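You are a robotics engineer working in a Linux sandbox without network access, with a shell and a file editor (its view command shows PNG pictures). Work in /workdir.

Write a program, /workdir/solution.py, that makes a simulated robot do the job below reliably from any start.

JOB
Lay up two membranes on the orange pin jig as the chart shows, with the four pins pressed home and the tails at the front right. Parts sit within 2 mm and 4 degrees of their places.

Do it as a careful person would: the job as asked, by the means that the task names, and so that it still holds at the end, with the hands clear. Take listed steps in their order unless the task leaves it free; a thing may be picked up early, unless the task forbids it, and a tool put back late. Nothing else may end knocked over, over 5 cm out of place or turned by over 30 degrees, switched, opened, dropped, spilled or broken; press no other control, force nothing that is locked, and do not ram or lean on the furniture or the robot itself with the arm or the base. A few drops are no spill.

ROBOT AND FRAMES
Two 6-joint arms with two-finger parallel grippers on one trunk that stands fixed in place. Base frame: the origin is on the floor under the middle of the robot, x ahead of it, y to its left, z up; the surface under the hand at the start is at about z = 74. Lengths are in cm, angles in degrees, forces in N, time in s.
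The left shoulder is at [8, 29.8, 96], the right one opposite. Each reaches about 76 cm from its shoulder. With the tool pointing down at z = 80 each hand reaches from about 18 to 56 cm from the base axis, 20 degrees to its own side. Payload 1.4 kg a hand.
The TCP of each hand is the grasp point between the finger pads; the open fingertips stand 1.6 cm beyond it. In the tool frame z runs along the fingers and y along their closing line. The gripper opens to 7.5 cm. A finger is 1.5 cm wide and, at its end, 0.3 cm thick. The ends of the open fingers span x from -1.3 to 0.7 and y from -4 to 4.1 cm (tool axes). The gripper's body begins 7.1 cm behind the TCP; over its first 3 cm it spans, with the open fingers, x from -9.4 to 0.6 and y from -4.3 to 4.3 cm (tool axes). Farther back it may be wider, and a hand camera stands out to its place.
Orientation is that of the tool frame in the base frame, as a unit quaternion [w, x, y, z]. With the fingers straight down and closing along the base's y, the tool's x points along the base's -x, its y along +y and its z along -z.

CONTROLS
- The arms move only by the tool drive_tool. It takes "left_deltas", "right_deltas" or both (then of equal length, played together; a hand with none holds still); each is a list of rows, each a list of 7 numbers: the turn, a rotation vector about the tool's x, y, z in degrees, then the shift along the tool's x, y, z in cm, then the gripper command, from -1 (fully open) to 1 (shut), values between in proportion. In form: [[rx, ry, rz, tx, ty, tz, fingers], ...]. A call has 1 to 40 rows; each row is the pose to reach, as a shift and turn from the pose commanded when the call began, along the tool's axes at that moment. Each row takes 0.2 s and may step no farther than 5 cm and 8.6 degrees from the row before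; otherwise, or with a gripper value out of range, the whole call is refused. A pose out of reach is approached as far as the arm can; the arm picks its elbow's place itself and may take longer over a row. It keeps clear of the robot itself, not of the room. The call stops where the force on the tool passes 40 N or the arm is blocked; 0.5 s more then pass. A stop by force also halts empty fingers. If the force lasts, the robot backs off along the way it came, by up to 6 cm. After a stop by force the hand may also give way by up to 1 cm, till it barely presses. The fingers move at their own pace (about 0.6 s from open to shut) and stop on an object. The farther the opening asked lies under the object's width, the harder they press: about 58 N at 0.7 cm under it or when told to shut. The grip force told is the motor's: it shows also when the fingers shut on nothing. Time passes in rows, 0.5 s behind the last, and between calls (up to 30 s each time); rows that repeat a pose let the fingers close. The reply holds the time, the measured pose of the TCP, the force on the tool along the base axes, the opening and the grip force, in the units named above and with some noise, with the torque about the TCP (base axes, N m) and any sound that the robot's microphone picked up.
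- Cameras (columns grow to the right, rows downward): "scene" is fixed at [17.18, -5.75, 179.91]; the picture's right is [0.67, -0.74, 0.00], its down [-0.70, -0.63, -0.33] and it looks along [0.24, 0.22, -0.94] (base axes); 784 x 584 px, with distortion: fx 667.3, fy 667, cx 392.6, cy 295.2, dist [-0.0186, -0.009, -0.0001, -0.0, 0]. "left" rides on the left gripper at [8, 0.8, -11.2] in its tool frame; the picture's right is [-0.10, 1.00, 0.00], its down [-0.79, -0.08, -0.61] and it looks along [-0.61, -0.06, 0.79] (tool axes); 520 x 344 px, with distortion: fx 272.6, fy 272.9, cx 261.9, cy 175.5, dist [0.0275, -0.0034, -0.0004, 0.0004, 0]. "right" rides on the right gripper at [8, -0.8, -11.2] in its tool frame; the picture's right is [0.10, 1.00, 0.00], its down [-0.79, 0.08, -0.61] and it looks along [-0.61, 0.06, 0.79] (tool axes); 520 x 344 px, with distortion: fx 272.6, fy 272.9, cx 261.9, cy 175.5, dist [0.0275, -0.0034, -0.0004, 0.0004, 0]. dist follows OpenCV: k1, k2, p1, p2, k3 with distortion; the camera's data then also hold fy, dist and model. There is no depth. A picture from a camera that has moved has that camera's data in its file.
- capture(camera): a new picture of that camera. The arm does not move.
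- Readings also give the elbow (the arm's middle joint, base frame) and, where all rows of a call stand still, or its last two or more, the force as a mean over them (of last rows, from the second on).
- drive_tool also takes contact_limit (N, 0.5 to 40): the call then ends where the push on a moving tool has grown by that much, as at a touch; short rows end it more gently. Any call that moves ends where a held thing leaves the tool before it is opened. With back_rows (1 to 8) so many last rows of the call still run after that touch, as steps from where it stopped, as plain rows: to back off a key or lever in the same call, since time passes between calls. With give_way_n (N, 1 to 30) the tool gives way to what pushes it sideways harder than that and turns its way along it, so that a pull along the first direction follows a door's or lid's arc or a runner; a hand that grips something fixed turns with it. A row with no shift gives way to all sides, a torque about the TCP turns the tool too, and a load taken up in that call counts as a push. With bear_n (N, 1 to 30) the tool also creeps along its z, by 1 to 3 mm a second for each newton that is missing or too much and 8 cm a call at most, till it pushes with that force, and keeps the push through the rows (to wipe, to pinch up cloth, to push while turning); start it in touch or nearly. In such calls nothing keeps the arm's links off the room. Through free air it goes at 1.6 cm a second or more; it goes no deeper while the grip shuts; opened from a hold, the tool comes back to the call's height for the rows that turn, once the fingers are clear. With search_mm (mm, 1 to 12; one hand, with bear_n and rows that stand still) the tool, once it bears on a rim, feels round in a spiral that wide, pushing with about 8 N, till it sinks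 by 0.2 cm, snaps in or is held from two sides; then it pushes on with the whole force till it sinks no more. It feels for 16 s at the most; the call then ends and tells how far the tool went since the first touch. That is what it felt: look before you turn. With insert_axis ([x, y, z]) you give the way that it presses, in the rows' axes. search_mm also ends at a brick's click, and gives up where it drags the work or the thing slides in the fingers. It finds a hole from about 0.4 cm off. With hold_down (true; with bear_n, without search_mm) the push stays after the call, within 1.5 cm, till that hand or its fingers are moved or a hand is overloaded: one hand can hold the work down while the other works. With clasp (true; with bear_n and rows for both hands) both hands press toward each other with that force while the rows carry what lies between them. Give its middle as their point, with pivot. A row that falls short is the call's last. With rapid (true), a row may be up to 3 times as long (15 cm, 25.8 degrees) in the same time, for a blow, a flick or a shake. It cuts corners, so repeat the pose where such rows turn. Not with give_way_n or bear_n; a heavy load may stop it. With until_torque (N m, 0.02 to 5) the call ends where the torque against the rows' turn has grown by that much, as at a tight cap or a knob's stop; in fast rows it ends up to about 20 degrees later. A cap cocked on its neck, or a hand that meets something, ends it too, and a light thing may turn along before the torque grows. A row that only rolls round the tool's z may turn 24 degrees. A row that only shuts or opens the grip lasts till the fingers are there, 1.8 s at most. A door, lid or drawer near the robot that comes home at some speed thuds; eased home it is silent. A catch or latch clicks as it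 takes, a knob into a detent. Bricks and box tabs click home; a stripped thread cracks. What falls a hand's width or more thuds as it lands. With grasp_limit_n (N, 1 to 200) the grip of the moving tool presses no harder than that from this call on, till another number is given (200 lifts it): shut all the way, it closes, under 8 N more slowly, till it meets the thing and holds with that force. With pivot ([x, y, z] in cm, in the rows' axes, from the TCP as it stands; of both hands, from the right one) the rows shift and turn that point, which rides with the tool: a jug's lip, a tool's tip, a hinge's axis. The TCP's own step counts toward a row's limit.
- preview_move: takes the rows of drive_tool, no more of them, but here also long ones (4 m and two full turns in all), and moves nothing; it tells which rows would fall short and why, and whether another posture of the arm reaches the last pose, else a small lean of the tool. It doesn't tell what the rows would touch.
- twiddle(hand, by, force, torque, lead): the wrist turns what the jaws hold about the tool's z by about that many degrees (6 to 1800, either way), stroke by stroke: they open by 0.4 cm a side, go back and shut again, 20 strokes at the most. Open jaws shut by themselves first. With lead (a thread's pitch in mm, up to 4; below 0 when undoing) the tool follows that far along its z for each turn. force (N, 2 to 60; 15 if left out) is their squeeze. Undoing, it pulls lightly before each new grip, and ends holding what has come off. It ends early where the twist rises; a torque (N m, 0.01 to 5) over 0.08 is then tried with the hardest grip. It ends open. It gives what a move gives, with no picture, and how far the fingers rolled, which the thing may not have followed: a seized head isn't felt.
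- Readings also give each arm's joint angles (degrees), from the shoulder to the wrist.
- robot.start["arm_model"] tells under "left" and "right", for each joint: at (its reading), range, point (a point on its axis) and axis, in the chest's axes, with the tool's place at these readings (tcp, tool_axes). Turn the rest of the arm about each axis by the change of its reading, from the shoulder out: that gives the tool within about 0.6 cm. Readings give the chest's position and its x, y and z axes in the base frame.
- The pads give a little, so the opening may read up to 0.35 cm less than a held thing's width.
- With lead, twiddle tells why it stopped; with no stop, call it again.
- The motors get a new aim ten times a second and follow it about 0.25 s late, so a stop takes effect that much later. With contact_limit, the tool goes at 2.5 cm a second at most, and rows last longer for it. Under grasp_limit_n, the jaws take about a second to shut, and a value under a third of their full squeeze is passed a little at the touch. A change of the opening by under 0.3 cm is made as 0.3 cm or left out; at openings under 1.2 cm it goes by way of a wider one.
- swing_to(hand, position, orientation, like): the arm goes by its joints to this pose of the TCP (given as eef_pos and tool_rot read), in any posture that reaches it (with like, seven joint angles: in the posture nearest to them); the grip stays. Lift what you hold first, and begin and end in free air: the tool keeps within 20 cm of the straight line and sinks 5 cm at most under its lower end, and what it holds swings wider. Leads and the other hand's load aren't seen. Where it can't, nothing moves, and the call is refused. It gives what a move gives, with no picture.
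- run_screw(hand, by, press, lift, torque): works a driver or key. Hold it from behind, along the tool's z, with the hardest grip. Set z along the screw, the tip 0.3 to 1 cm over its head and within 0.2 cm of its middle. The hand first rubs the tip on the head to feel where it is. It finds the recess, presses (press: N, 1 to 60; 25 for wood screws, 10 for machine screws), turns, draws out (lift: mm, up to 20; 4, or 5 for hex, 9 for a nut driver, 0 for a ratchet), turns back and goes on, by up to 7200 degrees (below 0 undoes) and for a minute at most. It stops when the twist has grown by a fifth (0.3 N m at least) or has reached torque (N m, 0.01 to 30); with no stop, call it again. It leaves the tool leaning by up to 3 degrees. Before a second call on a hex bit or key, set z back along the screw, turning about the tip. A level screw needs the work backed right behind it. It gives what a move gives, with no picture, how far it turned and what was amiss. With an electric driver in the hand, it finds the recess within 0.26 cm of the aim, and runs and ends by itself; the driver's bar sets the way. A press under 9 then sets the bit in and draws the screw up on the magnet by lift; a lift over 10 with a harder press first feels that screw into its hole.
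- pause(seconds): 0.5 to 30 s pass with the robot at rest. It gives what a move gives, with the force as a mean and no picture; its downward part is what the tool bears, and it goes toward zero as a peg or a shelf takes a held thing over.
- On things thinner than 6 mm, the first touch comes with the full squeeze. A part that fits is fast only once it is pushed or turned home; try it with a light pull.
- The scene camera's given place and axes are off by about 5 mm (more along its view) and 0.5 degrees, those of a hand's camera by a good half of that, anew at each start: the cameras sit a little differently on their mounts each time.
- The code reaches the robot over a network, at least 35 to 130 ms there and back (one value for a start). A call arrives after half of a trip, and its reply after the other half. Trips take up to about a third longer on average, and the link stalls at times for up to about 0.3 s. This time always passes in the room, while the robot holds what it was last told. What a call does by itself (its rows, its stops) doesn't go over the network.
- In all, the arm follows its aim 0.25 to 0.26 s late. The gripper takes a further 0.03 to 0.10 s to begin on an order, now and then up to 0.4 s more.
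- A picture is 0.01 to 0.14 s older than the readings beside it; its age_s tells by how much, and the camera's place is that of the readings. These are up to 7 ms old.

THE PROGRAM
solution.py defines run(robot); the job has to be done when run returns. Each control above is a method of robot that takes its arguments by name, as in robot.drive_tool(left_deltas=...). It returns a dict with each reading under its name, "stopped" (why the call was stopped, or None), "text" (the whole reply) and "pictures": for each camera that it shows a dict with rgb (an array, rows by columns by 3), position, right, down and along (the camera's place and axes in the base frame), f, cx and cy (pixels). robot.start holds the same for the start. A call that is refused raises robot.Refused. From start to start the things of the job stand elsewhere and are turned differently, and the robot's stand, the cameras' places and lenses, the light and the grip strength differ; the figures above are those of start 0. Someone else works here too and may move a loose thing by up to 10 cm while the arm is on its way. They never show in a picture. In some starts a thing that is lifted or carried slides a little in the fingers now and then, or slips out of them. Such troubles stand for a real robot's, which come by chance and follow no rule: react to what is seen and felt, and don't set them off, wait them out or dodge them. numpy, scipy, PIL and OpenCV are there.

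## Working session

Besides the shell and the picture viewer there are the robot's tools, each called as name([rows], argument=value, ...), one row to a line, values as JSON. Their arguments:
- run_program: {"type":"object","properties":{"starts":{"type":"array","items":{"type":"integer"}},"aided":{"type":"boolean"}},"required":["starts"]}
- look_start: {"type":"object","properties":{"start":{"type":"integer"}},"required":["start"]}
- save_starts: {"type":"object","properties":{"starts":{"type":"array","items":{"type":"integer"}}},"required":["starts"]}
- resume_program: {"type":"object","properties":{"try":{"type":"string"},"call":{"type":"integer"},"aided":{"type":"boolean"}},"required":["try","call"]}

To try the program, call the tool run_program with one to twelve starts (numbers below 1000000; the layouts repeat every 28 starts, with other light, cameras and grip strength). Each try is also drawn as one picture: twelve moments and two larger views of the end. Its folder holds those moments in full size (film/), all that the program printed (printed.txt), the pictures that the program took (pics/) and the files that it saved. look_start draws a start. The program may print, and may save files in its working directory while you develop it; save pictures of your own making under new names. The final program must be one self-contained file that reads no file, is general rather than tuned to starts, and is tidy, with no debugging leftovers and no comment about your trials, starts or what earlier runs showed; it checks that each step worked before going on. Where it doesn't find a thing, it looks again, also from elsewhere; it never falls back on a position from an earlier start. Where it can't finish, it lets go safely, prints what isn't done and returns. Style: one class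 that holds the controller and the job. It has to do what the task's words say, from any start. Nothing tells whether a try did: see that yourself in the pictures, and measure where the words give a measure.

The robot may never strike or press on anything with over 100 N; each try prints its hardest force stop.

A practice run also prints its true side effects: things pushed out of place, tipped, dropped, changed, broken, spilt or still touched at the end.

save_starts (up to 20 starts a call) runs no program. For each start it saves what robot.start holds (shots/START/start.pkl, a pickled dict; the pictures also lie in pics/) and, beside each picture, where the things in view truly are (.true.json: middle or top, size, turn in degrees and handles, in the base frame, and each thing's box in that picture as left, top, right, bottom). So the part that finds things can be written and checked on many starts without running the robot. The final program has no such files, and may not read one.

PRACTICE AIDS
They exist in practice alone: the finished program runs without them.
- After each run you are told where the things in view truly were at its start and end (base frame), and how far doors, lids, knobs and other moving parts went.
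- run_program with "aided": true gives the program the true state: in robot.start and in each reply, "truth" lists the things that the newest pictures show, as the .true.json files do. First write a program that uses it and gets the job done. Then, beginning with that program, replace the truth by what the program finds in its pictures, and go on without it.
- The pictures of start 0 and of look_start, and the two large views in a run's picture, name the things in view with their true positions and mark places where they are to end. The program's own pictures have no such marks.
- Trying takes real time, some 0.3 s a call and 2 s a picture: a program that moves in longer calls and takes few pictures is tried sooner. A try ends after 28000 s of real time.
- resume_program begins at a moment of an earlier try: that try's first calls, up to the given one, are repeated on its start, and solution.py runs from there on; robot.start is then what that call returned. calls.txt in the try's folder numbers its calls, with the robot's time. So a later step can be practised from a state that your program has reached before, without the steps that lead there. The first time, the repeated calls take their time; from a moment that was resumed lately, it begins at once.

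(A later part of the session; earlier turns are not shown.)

```bash
cd /workdir && sed -n 560,845p p3_job.py
```

```text
        room = level(min(self.wall - JIG_RADIUS - 1.5, self.front + JIG_RADIUS - 3), midway, PLATE_Z, JIG_YAW)
        for ahead, aside in ((0, 0), (-3, 0), (0, 3), (0, -3), (0, 0)):
            if abs(yaw_of(inv(self.part("jig").frame) @ room)) > 10:
                self.push_jig(shift(ahead, aside) @ room)
        clear = apply(home, footprint("block"))[:, 0].max() + EXTENTS["jig"][2] + 3
        self.push_jig(level(np.clip(clear, x - 3, x), y, PLATE_Z, JIG_YAW))
        block = self.add("block", self.part("jig").frame @ self.seat)
        self.seat = None
        places = [shift(-back, aside) @ home for back in (0, 1, 2) for aside in (0, -1.5, 1.5, -3, 3)]
        self.move_block(min(places, key=lambda place: self.overlap(block, place) + distance(place, home)))
        if self.jig_is_turned():
            raise RuntimeError("the jig could not be turned round")

    def way_nearer(self, part, shoulder, length):
        """The pose at this distance to which a part can slide that is nearest to a shoulder; None if none gains much."""
        goals = [shift(*(length * turn(z=angle)[:2, 0])) @ part.frame for angle in range(0, 360, 15)]
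        return min((goal for goal in goals if length > 1.5 and self.has_room(part, goal)
                    and distance(goal, shoulder) < distance(part.frame, shoulder) - length / 3),
                   key=lambda goal: distance(goal, shoulder), default=None)

    def ease(self, plan):
        """Slide a film that is hard to bring, its rest or the jig to a better place; False if nothing helps."""
        film, rest = plan.film, self.rest_near(plan.film)
        if film.loose and (plan.cost > 9 or film.misses > 1) and film.moved < 5 and self.slide_film(plan):
            return True
        shoulder = self.nearer_hand(film.frame).shoulder
        goal = self.way_nearer(rest, shoulder, NUDGE - rest.moved) if rest and self.films_on(rest) else None
        if plan.cost > 5 and distance(film.frame, shoulder) > 50 and goal is not None:
            self.note("ease", "rest", (goal - rest.frame)[:2, 3], plan.cost)
            guide = min(self.films_on(rest), key=lambda mate: distance(mate.frame, rest.frame))
            spots = [shift(inv(guide.frame)[0] @ rest.frame[:, 3], side * y, -1.3)
                     for side in (-1, 1) for y in (3.9, 4.5, 5.1)]
            start, way = rest.frame, (goal - rest.frame)[:2, 3]
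            way *= 1 + rest.lag / norm(way)         # the fingertips trail the hand, whose wrist is soft
            if self.stroke(guide, spots, way, REST_PUSH):
                gain = distance(start, rest.frame)
                rest.moved += max(0.5, gain)
                rest.lag = np.clip(norm(way) - gain - 0.4, 0.7, 2.3) if gain > 0.3 else rest.lag
                return True
        return plan.cost > 10 and self.nudge_jig(shoulder)

    def nudge_jig(self, shoulder):
        """Bring the jig a little nearer to a shoulder; False if that can't be done, or has been."""
        jig = self.part("jig")
        goal = self.way_nearer(jig, shoulder, NUDGE - jig.moved)
        if goal is not None:
            self.note("ease", "jig", (goal - jig.frame)[:2, 3])
            jig.moved = NUDGE
            self.push_jig(goal)
        return goal is not None

    def slide_film(self, plan):
        """Drag a film that lies badly to a place where the fingers get at it; False if there is none."""
        film, choices = plan.film, []
        start = self.settled(film, film.frame, 0.4)
        gaps = self.clearance(apply(start, FILM_POINTS), but=film)
        for angle, length in itertools.product(range(0, 360, 45), (3, 7)):
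            way = length * turn(z=yaw_of(start) + angle)[:2, 0]
            path = [apply(shift(*(share * way)) @ start, FILM_POINTS) for share in (0.25, 0.5, 0.75, 1)]
            blocked = [(self.clearance(points, but=film) < -0.3).sum() for points in path]
            buried = any(covers(other.kind, apply(inv(other.frame), path[-1]).T, 0.5).any()
                         for other in self.known(*LAYERS) if other is not film)
            if max(blocked) <= (gaps < -0.3).sum() and not (blocked[-1] or buried) and self.on_table(path[-1]):
                goal = self.settled(film, flattened(shift(*way) @ start), 3)
                cost = min(self.plan_film(hand, film, plan.index, goal).cost for hand in self.hands)
                reach = min(distance(goal, hand.shoulder) for hand in self.hands)
                choices.append((min(cost, 30) + length / 4 + reach / 3, cost, way))
        spots = sorted((shift(x, y, 0.3) for (x, y, _), gap in zip(FILM_POINTS, gaps) if gap < 0.7 and abs(y) < 2.5),
                       key=lambda spot: norm(spot[:2, 3]))
        for _, cost, way in sorted(choices, key=lambda choice: choice[0])[:3]:
            self.note("slide", way, cost, plan.cost, film.misses)
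            if (cost < plan.cost - 1 or film.misses > 1 or np.isinf(plan.cost)) and any(
                    self.stroke(film, spots[first:first + 4], way, TOUCH) for first in range(0, len(spots), 4)):
                film.moved, film.misses = film.moved + 1, 0
                return True
        return False

    def on_table(self, points):
        beside = abs(points[:, 1] - self.part("jig").frame[1, 3])
        return points[:, 0].min() > self.front - 3 and points[:, 0].max() < self.wall + 8 and beside.max() < 50

    def settled(self, film, frame, most):
        """This pose of a film, raised or lowered by at most so much till the film just touches what is under it."""
        return shift(z=-np.clip(self.clearance(apply(frame, FILM_POINTS), -0.3, film).min(), -most, most)) @ frame

    # ------------------------------------------------------------ pins

    def pins_in(self, view, middle, radius):
        """The likeliest standing and fallen pin within `radius` of `middle`, on the table or on the jig."""
        camera, jig = inv(view.pose), self.part("jig").frame
        for part in self.known("block", "rest", *LAYERS):
            top = footprint(part.kind, 0.1 if part.kind == "block" else 0.8)
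            hide(view, camera @ part.frame, np.vstack([top, top - (0, 0, part.frame[2, 3] - TABLE_Z)]), 1)
        ring = circle_edges(0, 0, 0.7, False, MARKS, 12)[:, :3]
        for frame in self.seated_pins():
            hide(view, camera @ frame, np.vstack([ring, ring + (0, 0, 2)]), 1)
        marks = SimpleNamespace(**{**vars(view), "hidden": 0 * view.hidden})
        for bush in BUSHES:
            hide(marks, camera @ jig @ bush, ring, 1)
        for half, (x0, x1, y0, y1) in itertools.product(HALVES, PATCHES):
            hide(marks, camera @ jig @ shift(*half), list(itertools.product((x0, x1), (y0, y1), (0,))), 1)
        x, y = np.meshgrid(*(centre + np.arange(-half, half, 0.15) for centre, half in zip(middle, radius)))
        x = np.clip(x, self.front - 2, self.wall + 1)
        on_jig = covers("jig", apply(inv(jig), np.dstack([x, y, 0 * x])).T).T
        return find_pins(view, np.dstack([x, y, np.where(on_jig, PLATE_Z, TABLE_Z)]), marks.hidden)

    def seated_pins(self):
        """Where pins stand out of the jig, or may stand out of the block."""
        return ([jig.frame @ BUSHES[index] for jig in self.known("jig") for index in self.pins]
                + [block.frame @ shift(x) for block in self.known("block") for x in self.sockets])

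    def measure_pin(self, hand, pin, view):
        """Follow a loose pin by the jig, and mend its place where the picture shows it well.

        A standing pin shows badly between the fingers.  The way a fallen one points is decided by vote."""
        jig = self.part("jig")
        place = inv(jig.frame) @ pin.frame
        self.gauge(hand, view)
        pin.frame = jig.frame @ place
        score, frame = self.pins_in(view, pin.frame[:2, 3], (1.2, 1.2))[pin.kind]
        self.note("measure " + pin.kind, "%.2f" % score, frame[:3, 3], "%.0f" % yaw_of(frame))
        agreement = (inv(pin.frame) @ frame)[0, 0]
        if pin.kind == "fallen" and score > 0.5 and abs(agreement) > 0.9:
            pin.votes += np.sign(agreement) * self.on_clean_spot(frame)
            if agreement < 0 <= pin.votes:
                frame = frame @ level((inv(frame) @ pin.frame)[0, 3], 0, 0, 180)
            pin.frame, pin.votes = frame, abs(pin.votes)
        elif pin.kind == "pin" and score > 0.3 and (self.tool(hand) - frame)[2, 3] > 4.2:
            bush = min(jig.frame @ BUSHES, key=lambda bush: distance(bush, frame))
            pin.frame = shift(*bush[:2, 3], PLATE_Z - 0.3) if distance(bush, frame) < 0.45 else frame
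        return True

    def on_clean_spot(self, frame):
        return any(distance(self.part("jig").frame @ spot, frame) < 2 for spot in CLEAN_SPOTS)

    def examine(self, place):
        """Look at a place from two sides; note a pin there, standing or fallen, if both pictures agree on one."""
        hand, looks, merits = self.nearer_hand(place), [], {}
        for aside in next(self.sides):
            view = self.view_of(hand, place, aside, 7)
            self.gauge(hand, view)
            looks.append({kind: (score, inv(self.part("jig").frame) @ frame)
                          for kind, (score, frame) in self.pins_in(view, place[:2, 3], (5, 5)).items()})
        for kind in looks[0]:
            scores, frames = zip(*(look[kind] for look in looks))
            crossing = abs((inv(frames[0]) @ frames[1])[1, 0])
            merits[kind] = np.mean(scores) - 0.15 * min(2, distance(*frames)) - 0.3 * crossing
        kind = max(merits, key=merits.get)
        _, frame = max((look[kind] for look in looks), key=lambda entry: entry[0])
        frame = self.part("jig").frame @ frame
        self.note("examine", kind, np.array(list(merits.values())), frame[:3, 3], "%.0f" % yaw_of(frame))
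        return merits[kind] > 0.23 and bool(self.add(kind, frame, loose=True))

    def look_for_pin(self):
        """Search for a pin where it left the hand, then all over the table; if it isn't seen, try the block again."""
        lost, self.lost = self.lost, None
        if lost is not None:
            if self.examine(lost):
                return
            block = self.part("block").frame
            near = [x for x in SOCKETS if x not in self.sockets and distance(block @ shift(x), lost) < 2]
            self.sockets += near
            if near or self.examine(lost):
                return
        centre = self.part("jig").frame[:2, 3]
        for aside, ahead in itertools.product((0,) if self.sockets else (0, -16, 16, -32, 32), (-20, -9, 0)):
            place = shift(*centre + (ahead, aside), TABLE_Z)
            hand = self.nearer_hand(place)
            self.travel(hand, self.within_reach(hand, place @ grip_pose(0, 13, 0), 10), PIN_GAP)
            view = self.see(hand)
            self.gauge(hand, view)
            for _ in range(2):
                found = self.pins_in(view, place[:2, 3] + (5, 0), (18, 18))
                score, frame = max(found.values(), key=lambda entry: entry[0])
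                self.note("stray", frame[:3, 3], "%.2f" % score)
                if score > 0.4 and self.examine(frame):
                    return
                hide(view, inv(view.pose) @ frame, footprint("pin", 2.5))
        self.sockets = self.sockets or list(SOCKETS)

    def low_strain(self, hand, tool, pin):
        """The cost of a pose at a fallen pin, with the fingertips on the ground and the hand leaning far over."""
        cost = self.strain(hand, [tool, shift(z=4) @ tool], PIN_GAP)
        for margin, penalty in ((0, np.inf), (0.15, 5), (0.3, 3), (0.6, 2)):
            if np.isfinite(cost) and (self.room(tool, FALLEN_GAP, margin, pin).min() < -0.2
                                      or self.clearance(apply(tool, body_points()), 0.7 + 3 * margin, pin).min() < 0.1):
                return cost + penalty
        return cost

    def plan_fallen(self, pin):
        """How to take a fallen pin: cost, hand, grip, and the tool's pose at which to let it go.

        With the hand leaning far back, and then far forward, the pin is stood on its foot.  For that
        it is first laid on a clean spot, where its point shows well, and turned to suit."""
        def grip(x, heading, pitch):
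            tool = grip_pose(x, 0, heading, pitch)
            return shift(z=dip(tool)) @ tool

        tipping, plans = grip(-0.2, 0, -33), []
        places = [self.part("jig").frame @ spot @ turn(z=yaw) for spot in CLEAN_SPOTS for yaw in range(0, 360, 15)]
        if self.on_clean_spot(pin.frame):
            for hand, end in itertools.product(self.hands, places @ turn(y=5) @ inv(FOOT) @ tipping):
                cost = self.low_strain(hand, pin.frame @ tipping, pin) + self.low_strain(hand, end, pin)
                plans.append((cost + distance(end, pin.frame) / 10, hand, tipping, end))
        costs = [min(self.low_strain(hand, place @ tipping, pin) for hand in self.hands) for place in places]
        for hand, x, heading, pitch in itertools.product(self.hands, (0, -0.8, 0.7), (0, 180), (0, 15, 30, -15)):
            plain = grip(x, heading, pitch)
            cost, y = min((self.low_strain(hand, pin.frame @ shift(y=y) @ plain, pin) + 2 * y * y, y)
                          for y in (0, 0.3, -0.3, 0.6, -0.6, 0.9, -0.9))
            cost += 6 + abs(x) + abs(pitch) / 15
            plans += [(cost + costs[index] + self.strain(hand, [places[index] @ plain], PIN_GAP), hand,
                       shift(y=y) @ plain, places[index] @ plain) for index in np.argsort(costs)[:30]]
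        return min(plans, key=lambda plan: plan[0])

    def move_fallen(self, pin):
        """Stand a fallen pin up, or bring it a step nearer to that."""
        cost, hand, grip, end = self.plan_fallen(pin)
        self.note("lying", hand.name, "%.1f" % cost, grip[:3, 3], "tilt %.0f" % tilt_of(grip @ DOWN), end[:3, 3], "%.0f" % tilt_of(end @ DOWN))
        end = inv(self.part("jig").frame) @ end
        if np.isfinite(cost) and self.approach(hand, pin, shift(z=0.35) @ grip, FALLEN_GAP):
            self.shut_on_ground(hand, 0, PIN_SQUEEZE)
            self.forget(pin)
            self.note("gripped", self.opening(hand), (inv(pin.frame @ grip) @ self.tool(hand))[:3, 3], rotation_vector(inv(pin.frame @ grip) @ self.tool(hand)), "up %.2f" % (self.tool(hand) - pin.frame @ grip)[2, 3], self.state[hand.name + "_wrist_torque"])
            hand.load = SimpleNamespace(kind="pin", frame=inv(grip) @ FOOT, origin=end)
            self.put_down(hand)

    def pin_heading(self, hand, place, pitch, part=None):
        """The cost of the best way to face an upright pin at `place` (of a part, if given), and its heading there."""
        choices = []
        for aside in range(-105, 106, 15):
            heading = bearing(hand.arm, place) + aside
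            goals = [place @ grip_pose(0, height, heading, pitch) for height in (0.5, 3.5)]
            cost = abs(aside) / 90 + self.strain(hand, goals, PIN_GAP)
            if part and part.kind == "block":
                cost += abs(np.cos(np.radians(heading)))
            elif part:
                cost += 10 * (self.room(goals[0], PIN_GAP, 0.3, part).min() < 0)
            choices.append((cost, heading))
        return min(choices)

    def plan_pin(self, bush):
        """The easiest way to bring a pin to a bush; one that stands loose comes before those in the block."""
        sources = [(pin, 0, shift(z=PIN_DEPTH)) for pin in self.known("pin")]
        plans, sources = [], sources or [(self.part("block"), x, shift(x)) for x in self.sockets]
        for hand, pitch in itertools.product(self.hands, (0, 10, 20, 28, 35)):
            cost = self.pin_heading(hand, self.part("jig").frame @ bush, pitch)[0] + abs(pitch - 10) / 10
            for part, socket, waist in sources if np.isfinite(cost) else ():
                extra, heading = self.pin_heading(hand, part.frame @ waist, pitch, part)
                plans.append(SimpleNamespace(cost=cost + extra - 0.5 * (not hand.parked), hand=hand, pitch=pitch,
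                                             part=part, socket=socket, grip=waist @ grip_pose(0, 0.5, heading, pitch)))
        return min((plan for plan in plans if np.isfinite(plan.cost)), key=lambda plan: plan.cost, default=None)

    def take_pin(self, plan):
        """Grip a standing pin and lift it."""
        hand, part = plan.hand, plan.part
        if not self.approach(hand, part, plan.grip, PIN_GAP):
            return
        self.drive(hand, width=0, wait=3, grasp_limit_n=FULL_SQUEEZE)
        if part.kind == "block":
            self.sockets.remove(plan.socket)
            self.measure(hand, part)
        else:
            self.forget(part)
        if not self.holds(hand, "pin"):
            self.note("empty", self.opening(hand))
            self.lost = part.frame if part.kind == "pin" else None
            self.let_go(hand, PIN_GAP)
            return
        foot = part.frame @ shift(plan.socket, 0, -PIN_DEPTH * (part.kind == "block"))
        held = inv(self.tool(hand)) @ foot
        self.note("pin", held[:3, 3], held[:3, 2], self.opening(hand))
        held = shift(held[0, 3], 0, held[2, 3]) @ turn(y=np.degrees(np.arctan2(held[0, 2], held[2, 2])))
        spot = CLEAN_SPOTS[0] @ turn(z=self.pin_heading(hand, self.part("jig").frame @ CLEAN_SPOTS[0], plan.pitch)[1])
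        hand.load = SimpleNamespace(kind="pin", frame=held, origin=spot @ inv(held))
        self.rise(hand, 2.5)

    def press_pin(self, hand, bush, pitch):
        """Feel the held pin into a bush and press it till it snaps home."""
        jig, pin = self.part("jig"), hand.load
        heading = self.pin_heading(hand, jig.frame @ bush, pitch)[1]
        spots = np.array(list(itertools.product(np.linspace(-0.5, 0.5, 21), repeat=2)))
        doubt = spots @ turn(z=heading)[:2, :2] / (0.22, 0.13)      # the jaws centre the pin in one direction only
        chances = 1 / (1 + (doubt ** 2).sum(1)) ** 2

        def over(spot, height):
            return jig.frame @ bush @ level(*spot, height, heading) @ inv(pin.frame)
```

```bash
cd /workdir && cat p1_vision.py
```

```text
"""Lay up two keypad membranes on the pin jig.

Lengths are in cm and angles in degrees.  Poses are 4 x 4 matrices.  A part's own frame lies in
its top face: x along it toward the tails, y toward the pin holes, z up.
"""
import itertools
from types import SimpleNamespace

import cv2
import numpy as np
from numpy.linalg import inv, norm
from scipy import fft
from scipy.spatial.transform import Rotation

TABLE_Z = 74.0
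PLATE_Z = 75.2                          # top of the jig and of the pin block
REST_Z = 76.05                          # a film on its rest
JIG_YAW, JIG_RADIUS = -90.0, 15.7       # tails to the right; the circle that the jig sweeps as it turns
HALVES = ((-1.2, -4.2), (-1.2, 4.2))    # middles of the two lay-ups on the jig
HOLES = ((-7.9, 1.3), (7.9, 1.3))       # pin holes of a film
PATCHES = ((9.6, 12, -2.5, -0.5), (-10.1, -9.3, 0.6, 1.8), (-10.1, -9.3, -2.2, -1),
           (-4.6, -3.4, -3.8, -3.1))    # dark marks on each half: x from, to, y from, to
SOCKETS = (-5.1, -1.7, 1.7, 5.1)        # pin places along the block
LAYERS = ("green", "white", "clear")
PINS = ("pin", "fallen")                # loose pins: standing, lying
PIN_DEPTH = 1.0                         # of a pin in the block, or home in its bush
FILM_WIDTH = 5.6
GRIP_WIDTHS = {"pin": 0.8, "block": 4.0, **dict.fromkeys(LAYERS, FILM_WIDTH)}
EXTENTS = {"jig": (-13, 13, 8.8), "block": (-7, 7, 2), "rest": (-9, 9, 11.8), "pin": (-0.4, 0.4, 0.4),
           "green": (-9, 12.8, 2.8), "white": (-9, 9, 2.8), "clear": (-9, 12.8, 2.8)}   # least x, most x, half width
SOLIDS = {"jig": [(-13, 13, -8.8, 8.8, 0)], "block": [(-7, 7, -2, 2, 0)],      # boxes: x from, to, y from, to, top
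          "pin": [(-0.4, 0.4, -0.4, 0.4, 3)], "fallen": [(-1.5, 1.5, -0.4, 0.4, 0.8)],
          "rest": [(-7.5, 7.5, -11.5, 11.5, -1.55)] + [(-6.7, 6.7, y - 1.5, y + 1.5, -0.05) for y in (-9, 0, 9)],
          "white": [(-9, 9, -2.8, 2.8, 0)],
          **dict.fromkeys(("green", "clear"), [(-9, 9, -2.8, 2.8, 0), (9, 12.8, -2.4, -0.6, 0)])}
SEATED_PIN = (-0.4, 0.4, -0.4, 0.4, 2)
RIB_PITCH = 9.0                         # of the films on a rest
OPEN = 7.5
FINGER = np.array([(0.5, 0.87, -1.6), (0.5, 0.25, 1.6), (0.5, 0, 1.6), (-0.72, 0, 1.6), (-3.19, 0, -1.8)])


# ---------------------------------------------------------------- poses

def pose(rotation=None, position=(0, 0, 0)):
    matrix = np.eye(4)
    if rotation is not None:
        matrix[:3, :3] = rotation
    matrix[:3, 3] = position
    return matrix


def shift(x=0.0, y=0.0, z=0.0):
    return pose(None, (x, y, z))


def turn(x=0.0, y=0.0, z=0.0):
    """The pose turned by this rotation vector."""
    return pose(cv2.Rodrigues(np.radians([x, y, z]))[0])


def level(x, y, z, yaw):
    return shift(x, y, z) @ turn(z=yaw)


def rotation_vector(matrix):
    return Rotation.from_matrix(matrix[:3, :3]).as_rotvec(degrees=True)


def yaw_of(matrix):
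    return float(np.degrees(np.arctan2(matrix[1, 0], matrix[0, 0])))


def tilt_of(matrix):
    return float(np.degrees(np.arccos(np.clip(matrix[2, 2], -1, 1))))


def wrap(angle):
    return (angle + 180) % 360 - 180


def apply(matrix, points):
    return np.asarray(points, float) @ matrix[:3, :3].T + matrix[:3, 3]


def upright(matrix):
    """The nearest proper rotation."""
    left, _, right = np.linalg.svd(matrix)
    return left @ right


def footprint(kind, margin=0.0):
    """The corners of a part."""
    low, high, half = np.array(EXTENTS[kind]) + (-margin, margin, margin)
    return np.array([(low, -half, 0), (high, -half, 0), (high, half, 0), (low, half, 0)])


def covers(kind, points, margin=0.0):
    """Whether points (x, y, ... in a part's frame) lie over or under that part."""
    low, high, half = EXTENTS[kind]
    return (points[0] > low - margin) & (points[0] < high + margin) & (abs(points[1]) < half + margin)


def distance(first, second):
    """How far apart two poses are, seen from above."""
    return float(norm(first[:2, 3] - second[:2, 3]))


def flattened(frame, height=None):
    return level(*frame[:2, 3], frame[2, 3] if height is None else height, yaw_of(frame))


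def laid_pose(kind, index):
    """Where a film belongs on a half, in the jig's frame."""
    return shift(*HALVES[index], 0.08 * (LAYERS.index(kind) + 1))


def holes_off(frame):
    """How far the holes of a film at this pose, in the frame of its place, lie beside and above their bushes."""
    holes = np.c_[HOLES, (0, 0)]
    miss = apply(frame, holes) - holes
    return SimpleNamespace(aside=norm(miss[:, :2], axis=1).max(), lower=miss[:, 2].min(), upper=miss[:, 2].max())


def pushed_jig(frame, spot, way):
    """Where the jig comes to lie when a spot of it is pushed along `way`."""
    step = way / 4
    for _ in range(4):
        sideways = frame[:2, :2] @ (-spot[1, 3], spot[0, 3])
        spin = sideways @ step / ((0.9 * JIG_RADIUS) ** 2 + sideways @ sideways)
        frame = shift(*(step - spin * sideways)) @ frame @ turn(z=np.degrees(spin))
    return frame


# ---------------------------------------------------------------- edge models of the parts
# A model is a table of edge points: x, y, z, the level normal toward the brighter side, and a group.

OUTLINE, DOTS, MARKS, LAID = 0, 1, 2, 3


def circle_edges(x, y, radius, bright, group, count=6):
    angle = (np.arange(count) + 0.5) * 2 * np.pi / count
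    out = np.c_[np.cos(angle), np.sin(angle)]
    return np.c_[[x, y] + radius * out, np.zeros(count), -out if bright else out, np.full(count, group)]


def line_edges(start, end, group, step=0.6):
    """An edge that has its brighter side on the left."""
    start, end = np.array(start, float), np.array(end, float)
    length = norm(end - start)
    count = max(2, round(length / step))
    along = (end - start) / length
    points = start + np.outer((np.arange(count) + 0.5) / count, end - start)
    return np.c_[points, np.tile([0, -along[1], along[0], group], (count, 1))]


def box_edges(x0, x1, y0, y1, bright, group, step=0.6):
    corners = [(x0, y0), (x1, y0), (x1, y1), (x0, y1)][::1 if bright else -1]
    return np.vstack([line_edges(corners[i - 1], corners[i], group, step) for i in range(4)])


def dot_edges(x, y, radius, bright):
    return np.vstack([circle_edges(x + 1.9 * i, y + 1.7 * j, radius, bright, DOTS)
                      for i in range(-3, 4) for j in (-1, 0, 1)])


def film_model(kind):
    sides = [((-8.7, -2.8), (8.3, -2.8)), ((8.7, 2.8), (-8.7, 2.8)), ((-9, 2.5), (-9, -2.5))]
    if kind == "white":
        sides += [((9, -2.3), (9, 2.5))]
    else:
        sides += [((9, -0.4), (9, 2.5)), ((9.2, -2.4), (12.7, -2.4)), ((12.7, -0.6), (9.2, -0.6)),
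                  ((12.8, -2.3), (12.8, -0.7))]
    parts = [line_edges(a, b, OUTLINE) for a, b in sides]
    parts += [dot_edges(0, 0, 0.4, False) if kind == "white" else dot_edges(0, 0, 0.27, True)]
    parts += [circle_edges(x, y, 0.6, False, MARKS, 16) for x, y in HOLES]
    return np.vstack(parts)


def jig_model():
    parts = [line_edges((-12.5, -8.8), (12.5, -8.8), OUTLINE), line_edges((12.5, 8.8), (-12.5, 8.8), OUTLINE)]
    for low, high in ((-8.4, -4.4), (-1.3, 4.0), (7.1, 8.4)):
        parts += [line_edges((13, low), (13, high), OUTLINE, 0.4), line_edges((-13, high), (-13, low), OUTLINE, 0.4)]
    for x, y in HALVES:
        parts += [dot_edges(x, y, 0.23, False)]
        parts += [box_edges(x + x0, x + x1, y + y0, y + y1, False, MARKS, 0.35) for x0, x1, y0, y1 in PATCHES]
    return np.vstack(parts)


def block_models(eye):
    """The block as seen from `eye`: each side that faces it may show best at its top or at its foot."""
    def toward(edges):
        return ((eye[:2] - edges[:, :2]) * edges[:, 3:5]).sum(1) / norm(eye[:2] - edges[:, :2], axis=1)

    top, rims = MODELS["block"], np.vstack([circle_edges(x, 0, 0.45, False, DOTS, 16) for x in SOCKETS])
    end, side = ((toward(top) < 0) & (abs(top[:, axis]) > 0.5) for axis in (3, 4))
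    return [np.vstack([top + np.outer(low, (0, 0, TABLE_Z - PLATE_Z, 0, 0, 0)), rims[toward(rims) > 0.3]])
            for low in (0 * end, end, side, end | side)]


def laid_edges(kind, index):
    """The outline and dots of a film that is laid on a half of the jig."""
    model = MODELS[kind][(MODELS[kind][:, 5] != MARKS) & (MODELS[kind][:, 0] < 9.1)]
    return np.c_[apply(laid_pose(kind, index), model[:, :3]), model[:, 3:5], np.full(len(model), LAID)]


MODELS = {"jig": jig_model(), "block": box_edges(-7, 7, -2, 2, True, OUTLINE, 0.35),
          **{kind: film_model(kind) for kind in LAYERS}}


# ---------------------------------------------------------------- pictures

BRIGHTNESS = np.float32([0.2, 0.7, 0.1])


def make_view(picture):
    """A picture with its lens, its camera's pose as read, and its colour gradients."""
    rgb = np.asarray(picture["rgb"])[..., :3].astype(np.float32)
    smooth = cv2.GaussianBlur(rgb, (0, 0), 0.7)
    grey = smooth @ BRIGHTNESS
    scale = 1 / (8 * (cv2.GaussianBlur(grey, (0, 0), 3)[..., None] + 25))
    axes = np.array([picture["right"], picture["down"], picture["along"]], float).T
    dist = np.zeros(5) if picture.get("dist") is None else np.array(picture["dist"], float)
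    return SimpleNamespace(
        rgb=rgb, grey=grey, pose=pose(upright(axes), picture["position"]), dist=dist,
        focal=np.array([picture["f"], picture.get("fy", picture["f"])]),
        centre=np.array([picture["cx"], picture["cy"]]), hidden=np.zeros(grey.shape, np.uint8),
        gradients=(cv2.Sobel(smooth, -1, 1, 0) * scale, cv2.Sobel(smooth, -1, 0, 1) * scale))


def project(view, points):
    """Pixels of points that are given in the camera's frame."""
    depth = np.maximum(points[..., 2], 0.1)
    x, y = np.clip(points[..., 0] / depth, -1.8, 1.8), np.clip(points[..., 1] / depth, -1.8, 1.8)
    k1, k2, p1, p2, _ = view.dist
    r2 = x * x + y * y
    gain = 1 + r2 * (k1 + k2 * r2)
    bent = np.stack([x * gain + 2 * p1 * x * y + p2 * (r2 + 2 * x * x),
                     y * gain + 2 * p2 * x * y + p1 * (r2 + 2 * y * y)], -1)
    return bent * view.focal + view.centre


def rays(view, pixels):
    """Directions in the camera's frame, with z = 1."""
    lens = np.array([[view.focal[0], 0, view.centre[0]], [0, view.focal[1], view.centre[1]], [0, 0, 1]])
    flat = cv2.undistortPoints(np.asarray(pixels, float).reshape(-1, 1, 2), lens, view.dist)[:, 0]
    return np.c_[flat, np.ones(len(flat))]


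def sample(image, pixels):
    pixels = np.asarray(pixels, np.float32)
    grid = pixels if pixels.ndim == 3 else pixels[None]
    values = cv2.remap(image, grid[..., 0], grid[..., 1], cv2.INTER_LINEAR, borderMode=cv2.BORDER_REPLICATE)
    return values if pixels.ndim == 3 else values[0]


def in_sight(view, pixels, margin=2):
    rows, columns = view.grey.shape
    inside = ((pixels >= margin) & (pixels <= (columns - 1 - margin, rows - 1 - margin))).all(-1)
    return inside & (sample(view.hidden, pixels) == 0)


def hide(view, frame, points, margin=3):
    """Mark the outline of these points (of a frame given in the camera's) as hidden."""
    hull = cv2.convexHull(np.round(project(view, apply(frame, points))).astype(np.int32))
    cv2.fillConvexPoly(view.hidden, hull, 255)
    cv2.polylines(view.hidden, [hull], True, 255, 2 * margin + 1)


def hide_fingers(view, tool, width):
    for side in (-1, 1):
        for piece in (((0.5, 0, 1.6), (0.5, 0.25, 1.6), (-0.6, 0, 1.6), (0.5, 0.85, -1.6), (-9.4, 0, -7.1)),
                      ((0.5, 0, -1.6), (0.5, 0.85, -1.6), (0.5, 2.4, -5), (0.5, 2.7, -6.3), (0.5, 2.4, -9),
                       (-9.4, 0, -7.1))):
            hide(view, tool, [(x, side * (width / 2 + y), z) for x, y, z in piece])
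    hide(view, tool, [(0.5, y, z) for y in (-4.5, 4.5) for z in (-6.3, -9.5)])


def plane_pixels(view, plane, half, density):
    """Pixels of a square grid in a plane (given in the camera's frame)."""
    xs, ys = (np.arange(-round(h * density), round(h * density) + 1) / density for h in half)
    x, y = np.meshgrid(xs, ys)
    return project(view, apply(plane, np.dstack([x, y, 0 * x])))


def colours_at(view, frame, points):
    """The colours at those of the points that can be seen."""
    pixels = project(view, apply(frame, points))
    return sample(view.rgb, pixels)[in_sight(view, pixels)] + 5


def edge_matches(view, points, across, reach, signed):
    """For each edge point: its pixel, its normal, and how far along that the picture's edge lies."""
    pixels = project(view, points)
    steps = project(view, points + 0.05 * across[0]) - pixels
    tangent = project(view, points + 0.05 * across[1]) - pixels
    normal = tangent[:, ::-1] * (1, -1) / (norm(tangent, axis=1)[:, None] + 1e-9)
    per_cm = (steps * normal).sum(1) / 0.05
    normal *= np.sign(per_cm)[:, None]
    span = np.maximum(reach * abs(per_cm), 2.0)
    places = np.linspace(-1, 1, 25)
    line = pixels[:, None] + (span[:, None] * places)[..., None] * normal[:, None]
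    right, down = (sample(gradient, line) for gradient in view.gradients)
    change = right * normal[:, :1, None] + down * normal[:, 1:, None]
    rise = np.sqrt((change ** 2).mean(-1)) * np.where(signed[:, None], np.sign(change @ BRIGHTNESS), 1)
    middle, steepest = rise[:, 1:-1], np.sqrt((right ** 2 + down ** 2).mean(-1))[:, 1:-1]
    peak = (middle >= rise[:, :-2]) & (middle > rise[:, 2:]) & (middle > 0.7 * steepest)
    merit = peak * np.sqrt(np.maximum(middle, 0)) * np.exp(-places[1:-1] ** 2)
    best, rows = merit.argmax(1), np.arange(len(points))
    before, at, after = rise[rows, best], rise[rows, best + 1], rise[rows, best + 2]
    fine = (after - before) / np.maximum(2 * (2 * at - before - after), 1e-9)
    offset = (places[best + 1] + np.clip(fine, -0.5, 0.5) * (places[1] - places[0])) * span
    strength = np.where(peak[rows, best], at, 0)
    return pixels, normal, offset, strength, span


def track(view, frame, model, doubt=(1.5, 1.5, 5, 1, 1, 0.5), signed=True):
    """Fit a model's pose (in the camera's frame) to the edges near it.

    `doubt` tells how far the given pose may be off: three turns, then three shifts.  Unless
    `signed`, either side of an outline or dot may be the brighter one."""
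    points, outward, groups = model[:, :3], np.c_[model[:, 3:5], np.zeros(len(model))], model[:, 5]
    sideways = np.cross([0, 0, 1], outward)
    stiffness = np.diag(1 / np.r_[np.radians(doubt[:3]), doubt[3:]] ** 2)
    signed = (groups == MARKS) | (signed & (groups != LAID))
    moved = np.zeros(6)
    for reach in (0.6, 0.4, 0.25, 0.15, 0.15):
        across = (outward @ frame[:3, :3].T, sideways @ frame[:3, :3].T)
        pixels, normal, offset, strength, span = edge_matches(view, apply(frame, points), across, reach, signed)
        seen = in_sight(view, pixels)
        found = seen & (strength > 0.008)
        if found.sum() < 10:
            return None
        inside = apply(frame, points[found])
        pull = normal[found] * view.focal / inside[:, 2:]
        slope = np.c_[pull, -(pull * inside[:, :2]).sum(1) / inside[:, 2]] @ frame[:3, :3]
        jacobian = np.c_[np.cross(points[found], slope), slope]
        trust = np.clip(strength[found] / 0.03, 0, 1) / 0.5 ** 2
        step, weight = np.zeros(6), trust
        for softness in (0.8, 0.4, 0.25, 0.18):
            miss = offset[found] - jacobian @ step
            weight = trust / (1 + (miss / (softness * span[found])) ** 2) ** 2
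            information = jacobian.T @ (weight[:, None] * jacobian)
            step = np.linalg.solve(information + stiffness, jacobian.T @ (weight * offset[found]) - stiffness @ moved)
        moved += step
        frame = frame @ pose(cv2.Rodrigues(step[:3])[0], step[3:])
    hit = found & (abs(offset) < 1.0)
    share = [hit[groups == group].sum() / max(1, seen[groups == group].sum()) for group in (OUTLINE, DOTS, MARKS, LAID)]
    worth = np.where(groups == MARKS, 2, 1)
    return SimpleNamespace(frame=frame, hit=hit, seen=seen, share=share, fit=hit.sum() / seen.sum(), shown=seen.mean(),
                           score=float(worth @ (2.3 * hit - 1.3 * seen)))


def best_fit(fits):
    return max(filter(None, fits), key=lambda fit: fit.score, default=None)


def search(view, planes, kind, model, radius, yaws, count=8, density=4):
    """The best few rough poses of a part in these planes, within `radius` (x, y) of their origins."""
    half = np.array(radius, float) + norm(model[:, :2], axis=1).max() + 1
    middle = np.round(half * density).astype(int)
    shape = [fft.next_fast_len(2 * n + 1) for n in middle[::-1]]
    low = middle - np.round(np.array(radius) * density).astype(int)
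    window = (slice(low[1], 2 * middle[1] - low[1] + 1), slice(low[0], 2 * middle[0] - low[0] + 1))
    waves = np.add.outer(fft.fftfreq(shape[0]) ** 2, fft.fftfreq(shape[1]) ** 2)
    blur = np.exp(-2 * (np.pi * 0.7) ** 2 * waves).astype(np.float32) / len(model)
    templates = []
    for spin in np.exp(1j * np.radians(yaws)):
        places = (model[:, 0] + 1j * model[:, 1]) * spin * density
        template = np.zeros(shape, np.complex64)
        np.add.at(template, (np.round(places.imag).astype(int), np.round(places.real).astype(int)),
                  (model[:, 3] + 1j * model[:, 4]) * spin)
        templates.append(blur * np.conj(fft.fft2(template)))
    results = []
    for plane in planes:
        pixels = plane_pixels(view, plane, middle / density, 2 * density)
        grey = cv2.GaussianBlur(np.log(sample(view.grey, pixels) + 25), (0, 0), 1.2)[::2, ::2]
        field = (cv2.Sobel(grey, -1, 1, 0) + 1j * cv2.Sobel(grey, -1, 0, 1)) / 8
        field *= in_sight(view, pixels[::2, ::2]) / (abs(field) + 0.03)
        spectrum = fft.fft2(field.astype(np.complex64), shape)
        scores = np.array([fft.ifft2(spectrum * template).real[window] for template in templates])
        for _ in range(2 * count):
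            index, row, column = np.unravel_index(scores.argmax(), scores.shape)
            frame = plane @ level(*((low + (column, row) - middle) / density), 0, yaws[index])
            alike, gap = abs(wrap(np.array(yaws) - yaws[index])) < 15, density
            if kind_fits(view, frame, kind):
                results.append((float(scores[index, row, column]), frame))
            else:
                alike, gap = slice(None), 3 * density
            scores[alike, max(0, row - gap):row + gap + 1, max(0, column - gap):column + gap + 1] = -1
    return [frame for _, frame in sorted(results, key=lambda result: -result[0])[:count + len(planes) // 3]]


def kind_fits(view, frame, kind):
    """Whether the colour of a fitted part is that of its kind; glare may whiten much of it."""
    if kind == "block":
        points = [(x, y, 0) for x in np.linspace(-6.4, 6.4, 9) for y in (-1.5, 1.5)]
    elif kind == "jig":
        points = [(x, y, 0) for x in np.linspace(-12, 12, 13) for y in (-8.3, 0, 8)]
    else:
        points = [(x, y, 0) for x in np.arange(-6.65, 7, 1.9) for y in (-2.45, -0.85, 0.85, 2.45)]
    red, green, blue = colours_at(view, frame, points).T
    if len(red) < 4:
        return False
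    if kind == "jig":
        return np.percentile(red / np.maximum(green, blue), 70) > 1.25
    if kind == "block":
        return np.median(green / red) < 1.3 and np.median(red / blue) < 1.35 and np.median(green) > 80
    return (np.percentile(green ** 2 / (red * blue), 70) > 1.45) == (kind == "green")


def tail_is_missing(view, frame, kind):
    """Whether the picture lacks the green tail, or the blue tab, that a film of this kind has at this pose."""
    along = (11.7, 12.1, 12.5) if kind == "clear" else (9.5, 10.5, 11.5)
    red, green, blue = colours_at(view, frame, [(x, y, 0) for x in along for y in (-2.2, -1.8, -1.3, -0.8)]).T
    tint = blue / green if kind == "clear" else green / red
    return kind != "white" and len(tint) > 6 and np.percentile(tint, 70) < 1.13


def find(view, kind, near, radius, yaws, model, spread=0, steady=False):
    """The best fit of a part within `radius` of a pose (base frame), or None.

    With a `spread`, planes that are tilted by so many degrees, and higher and lower ones, are tried too.
    `steady` tells that the pose stems from a picture taken close by, and deserves more trust."""
    expected = inv(view.pose) @ near
    planes = [expected @ shift(z=1.4 * up) @ turn(spread * x, spread * y)
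              for x, y, up in itertools.product((0, -1, 1) if spread else (0,), repeat=3)]
    lean, height = (spread, 1.5) if spread else (1.5, 0.3 if steady else 0.6)
    doubt, fits = (lean, lean, 8, 2, 2, height), []
    for frame in search(view, planes, kind, model, radius, yaws) + [expected]:
        for edges in block_models(inv(frame)[:3, 3]) if kind == "block" else [model]:
            fit = track(view, frame, edges, doubt)
            fit = track(view, fit.frame, edges, doubt) if fit and fit.fit > 0.3 else None
            if fit and kind_fits(view, fit.frame, kind):
                moved = inv(expected) @ fit.frame
                aside = norm(moved[:2, 3])
                fit.score -= (tilt_of(moved) / lean) ** 2 + (moved[2, 3] / height) ** 2 + 8 * (moved[0, 0] < 0)
                fit.score -= 4 * min(aside, 3) + 14 * steady * min(aside / 0.45, 1) ** 2
                fits += [fit] if tilt_of(moved) < 8 + 2 * spread else []
    return best_fit(fits)


def find_fingers(view, width):
    """The tool's pose in the camera's frame, as the open fingers' outlines show it; or None."""
    tips, edges = apply(view.tool, (0, 0, 1.6)), []
    for side in (-1, 1):
        corners = apply(view.tool, FINGER * (1, side, 1) + (0, side * width / 2, 0))
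        for start, end, count in zip(corners, corners[1:], (12, 3, 6, 10)):
            along = end[:2] / end[2] - start[:2] / start[2]
            across = np.r_[side * along[::-1] * (1, -1) / norm(along), OUTLINE]
            points = start - tips + np.outer((np.arange(count) + 0.5) / count, end - start)
            edges.append(np.c_[points, np.tile(across, (count, 1))])
    fits = [track(view, shift(*tips) @ shift(x, y), np.vstack(edges), (0.3, 0.3, 0.5, 0.5, 0.5, 0.6), signed=False)
            for x in (0, -0.35, 0.35) for y in (0, -0.25, 0.25)]
    fit = best_fit(fits)
    return shift(*(fit.frame[:3, 3] - tips)) @ view.tool if fit and fit.fit > 0.7 else None


def unlike_ground(view):
    """For each pixel, from 0 to 1, how unlike the green table or orange jig around it is; thin lines don't count."""
    red, green, blue = np.moveaxis(np.log(cv2.GaussianBlur(view.rgb, (0, 0), 0.5) + 10), 2, 0)

    def rise(values, ground, usual):
        weight = np.float32(ground & (view.hidden == 0))
        total, count = (cv2.GaussianBlur(image, (0, 0), 16) for image in (weight * (values - usual), weight))
        return values - usual - total / (count + 0.001)

    jig, table = red - green > 0.4, red - green < -0.1
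    unlike_table = np.maximum(rise(red, table, 4.0) / 0.7, rise(red - green, table, -0.4) / 0.18)
    unlike_jig = np.minimum(rise(blue - red, jig, -1.1) / 0.23, 2.5 + 5 * rise(green, jig, 4.0))
    unlike = np.clip(np.minimum(unlike_jig, unlike_table), 0, 1)
    return cv2.morphologyEx(unlike, cv2.MORPH_OPEN, cv2.getStructuringElement(cv2.MORPH_ELLIPSE, (5, 5)))


def pin_scores(view, inner, outer, middles, axis):
    """How well pins at these middles, pointing along `axis`, fill the map `inner` and spare the map `outer`."""
    ray = middles - view.pose[:3, 3]
    ray /= norm(ray, axis=1)[:, None]
    side = np.cross(axis, ray)
    side /= norm(side, axis=1)[:, None] + 1e-9
    onward = np.cross(ray, side)
    heels = middles - 1.5 * axis - 0.4 * abs(ray @ axis)[:, None] * onward

    def mean(image, start, places):
        along, across, beyond = np.array(places).T[..., None, None]
        pixels = project(view, apply(inv(view.pose), start + along * axis + across * side + beyond * onward))
        return np.where(in_sight(view, pixels), sample(image, pixels), 0.3).mean(0)

    body = mean(inner, middles, [(along, across, 0) for along in (-1.4, -0.8, -0.1, 0.6) for across in (-0.3, 0, 0.3)]
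                + [(1, 0, 0), (1.2, 0, 0), (1.4, 0, 0)])
    flanks = [mean(outer, middles, [(along, 0.58 * sign, 0) for along in (-1.4, -0.7, 0, 0.7)] + [(1.4, 0.4 * sign, 0)])
              for sign in (-1, 1)]
    ends = mean(outer, heels, [(0, 0, -0.15), (0, 0, -0.35)]) + mean(outer, middles, [(1.5, 0, 0.2), (1.5, 0, 0.4)])
    return body - 0.6 * np.maximum(*flanks) - 0.25 * ends


def find_pins(view, spots, clutter):
    """The likeliest standing pin and fallen pin on a grid of spots: for each, how well it shows and its pose.

    A pin's frame lies on the ground under its middle; a fallen pin points along x.  `clutter` masks
    marks in the picture that are not to count against a pin beside them."""
    unlike = unlike_ground(view)
    inner, outer = (np.where(clutter, np.minimum(unlike, most), unlike) for most in (0.7, 0.2))
    fine = np.array(list(itertools.product(np.arange(-6, 7) / 20, np.arange(-6, 7) / 20, (0,))))

    def best(spots, yaws, height):
        axes = [turn(z=yaw)[:3, 0] for yaw in yaws] if len(yaws) > 1 else [np.array([0, 0, 1])]
        scores = np.array([pin_scores(view, inner, outer, spots + (0, 0, height), axis) for axis in axes])
        which, where = np.unravel_index(scores.argmax(), scores.shape)
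        return scores.max(), level(*spots[where], yaws[which])

    found = {}
    for kind, height, yaws, turns in (("pin", 1.5, [0], [0]),
                                      ("fallen", 0.4, range(0, 360, 12), np.r_[-8:9:2, 172:189:2])):
        pixels = project(view, apply(inv(view.pose), spots + (0, 0, 1.4 * height)))
        values = (sample(inner, pixels) * in_sight(view, pixels)).ravel()
        likely = np.argsort(-values)[:np.clip((values > 0.4).sum(), 1, 8000)]
        rough = best(spots.reshape(-1, 3)[likely], yaws, height)[1]
        found[kind] = best(rough[:3, 3] + fine, yaw_of(rough) + np.array(turns), height)
    score, frame = found["pin"]     # its foot mirrors the ground, so that it seems a little farther off than it is
    found["pin"] = score, shift(*(0.2 * (view.pose - frame)[:2, 3] / distance(view.pose, frame))) @ frame
    return found
```

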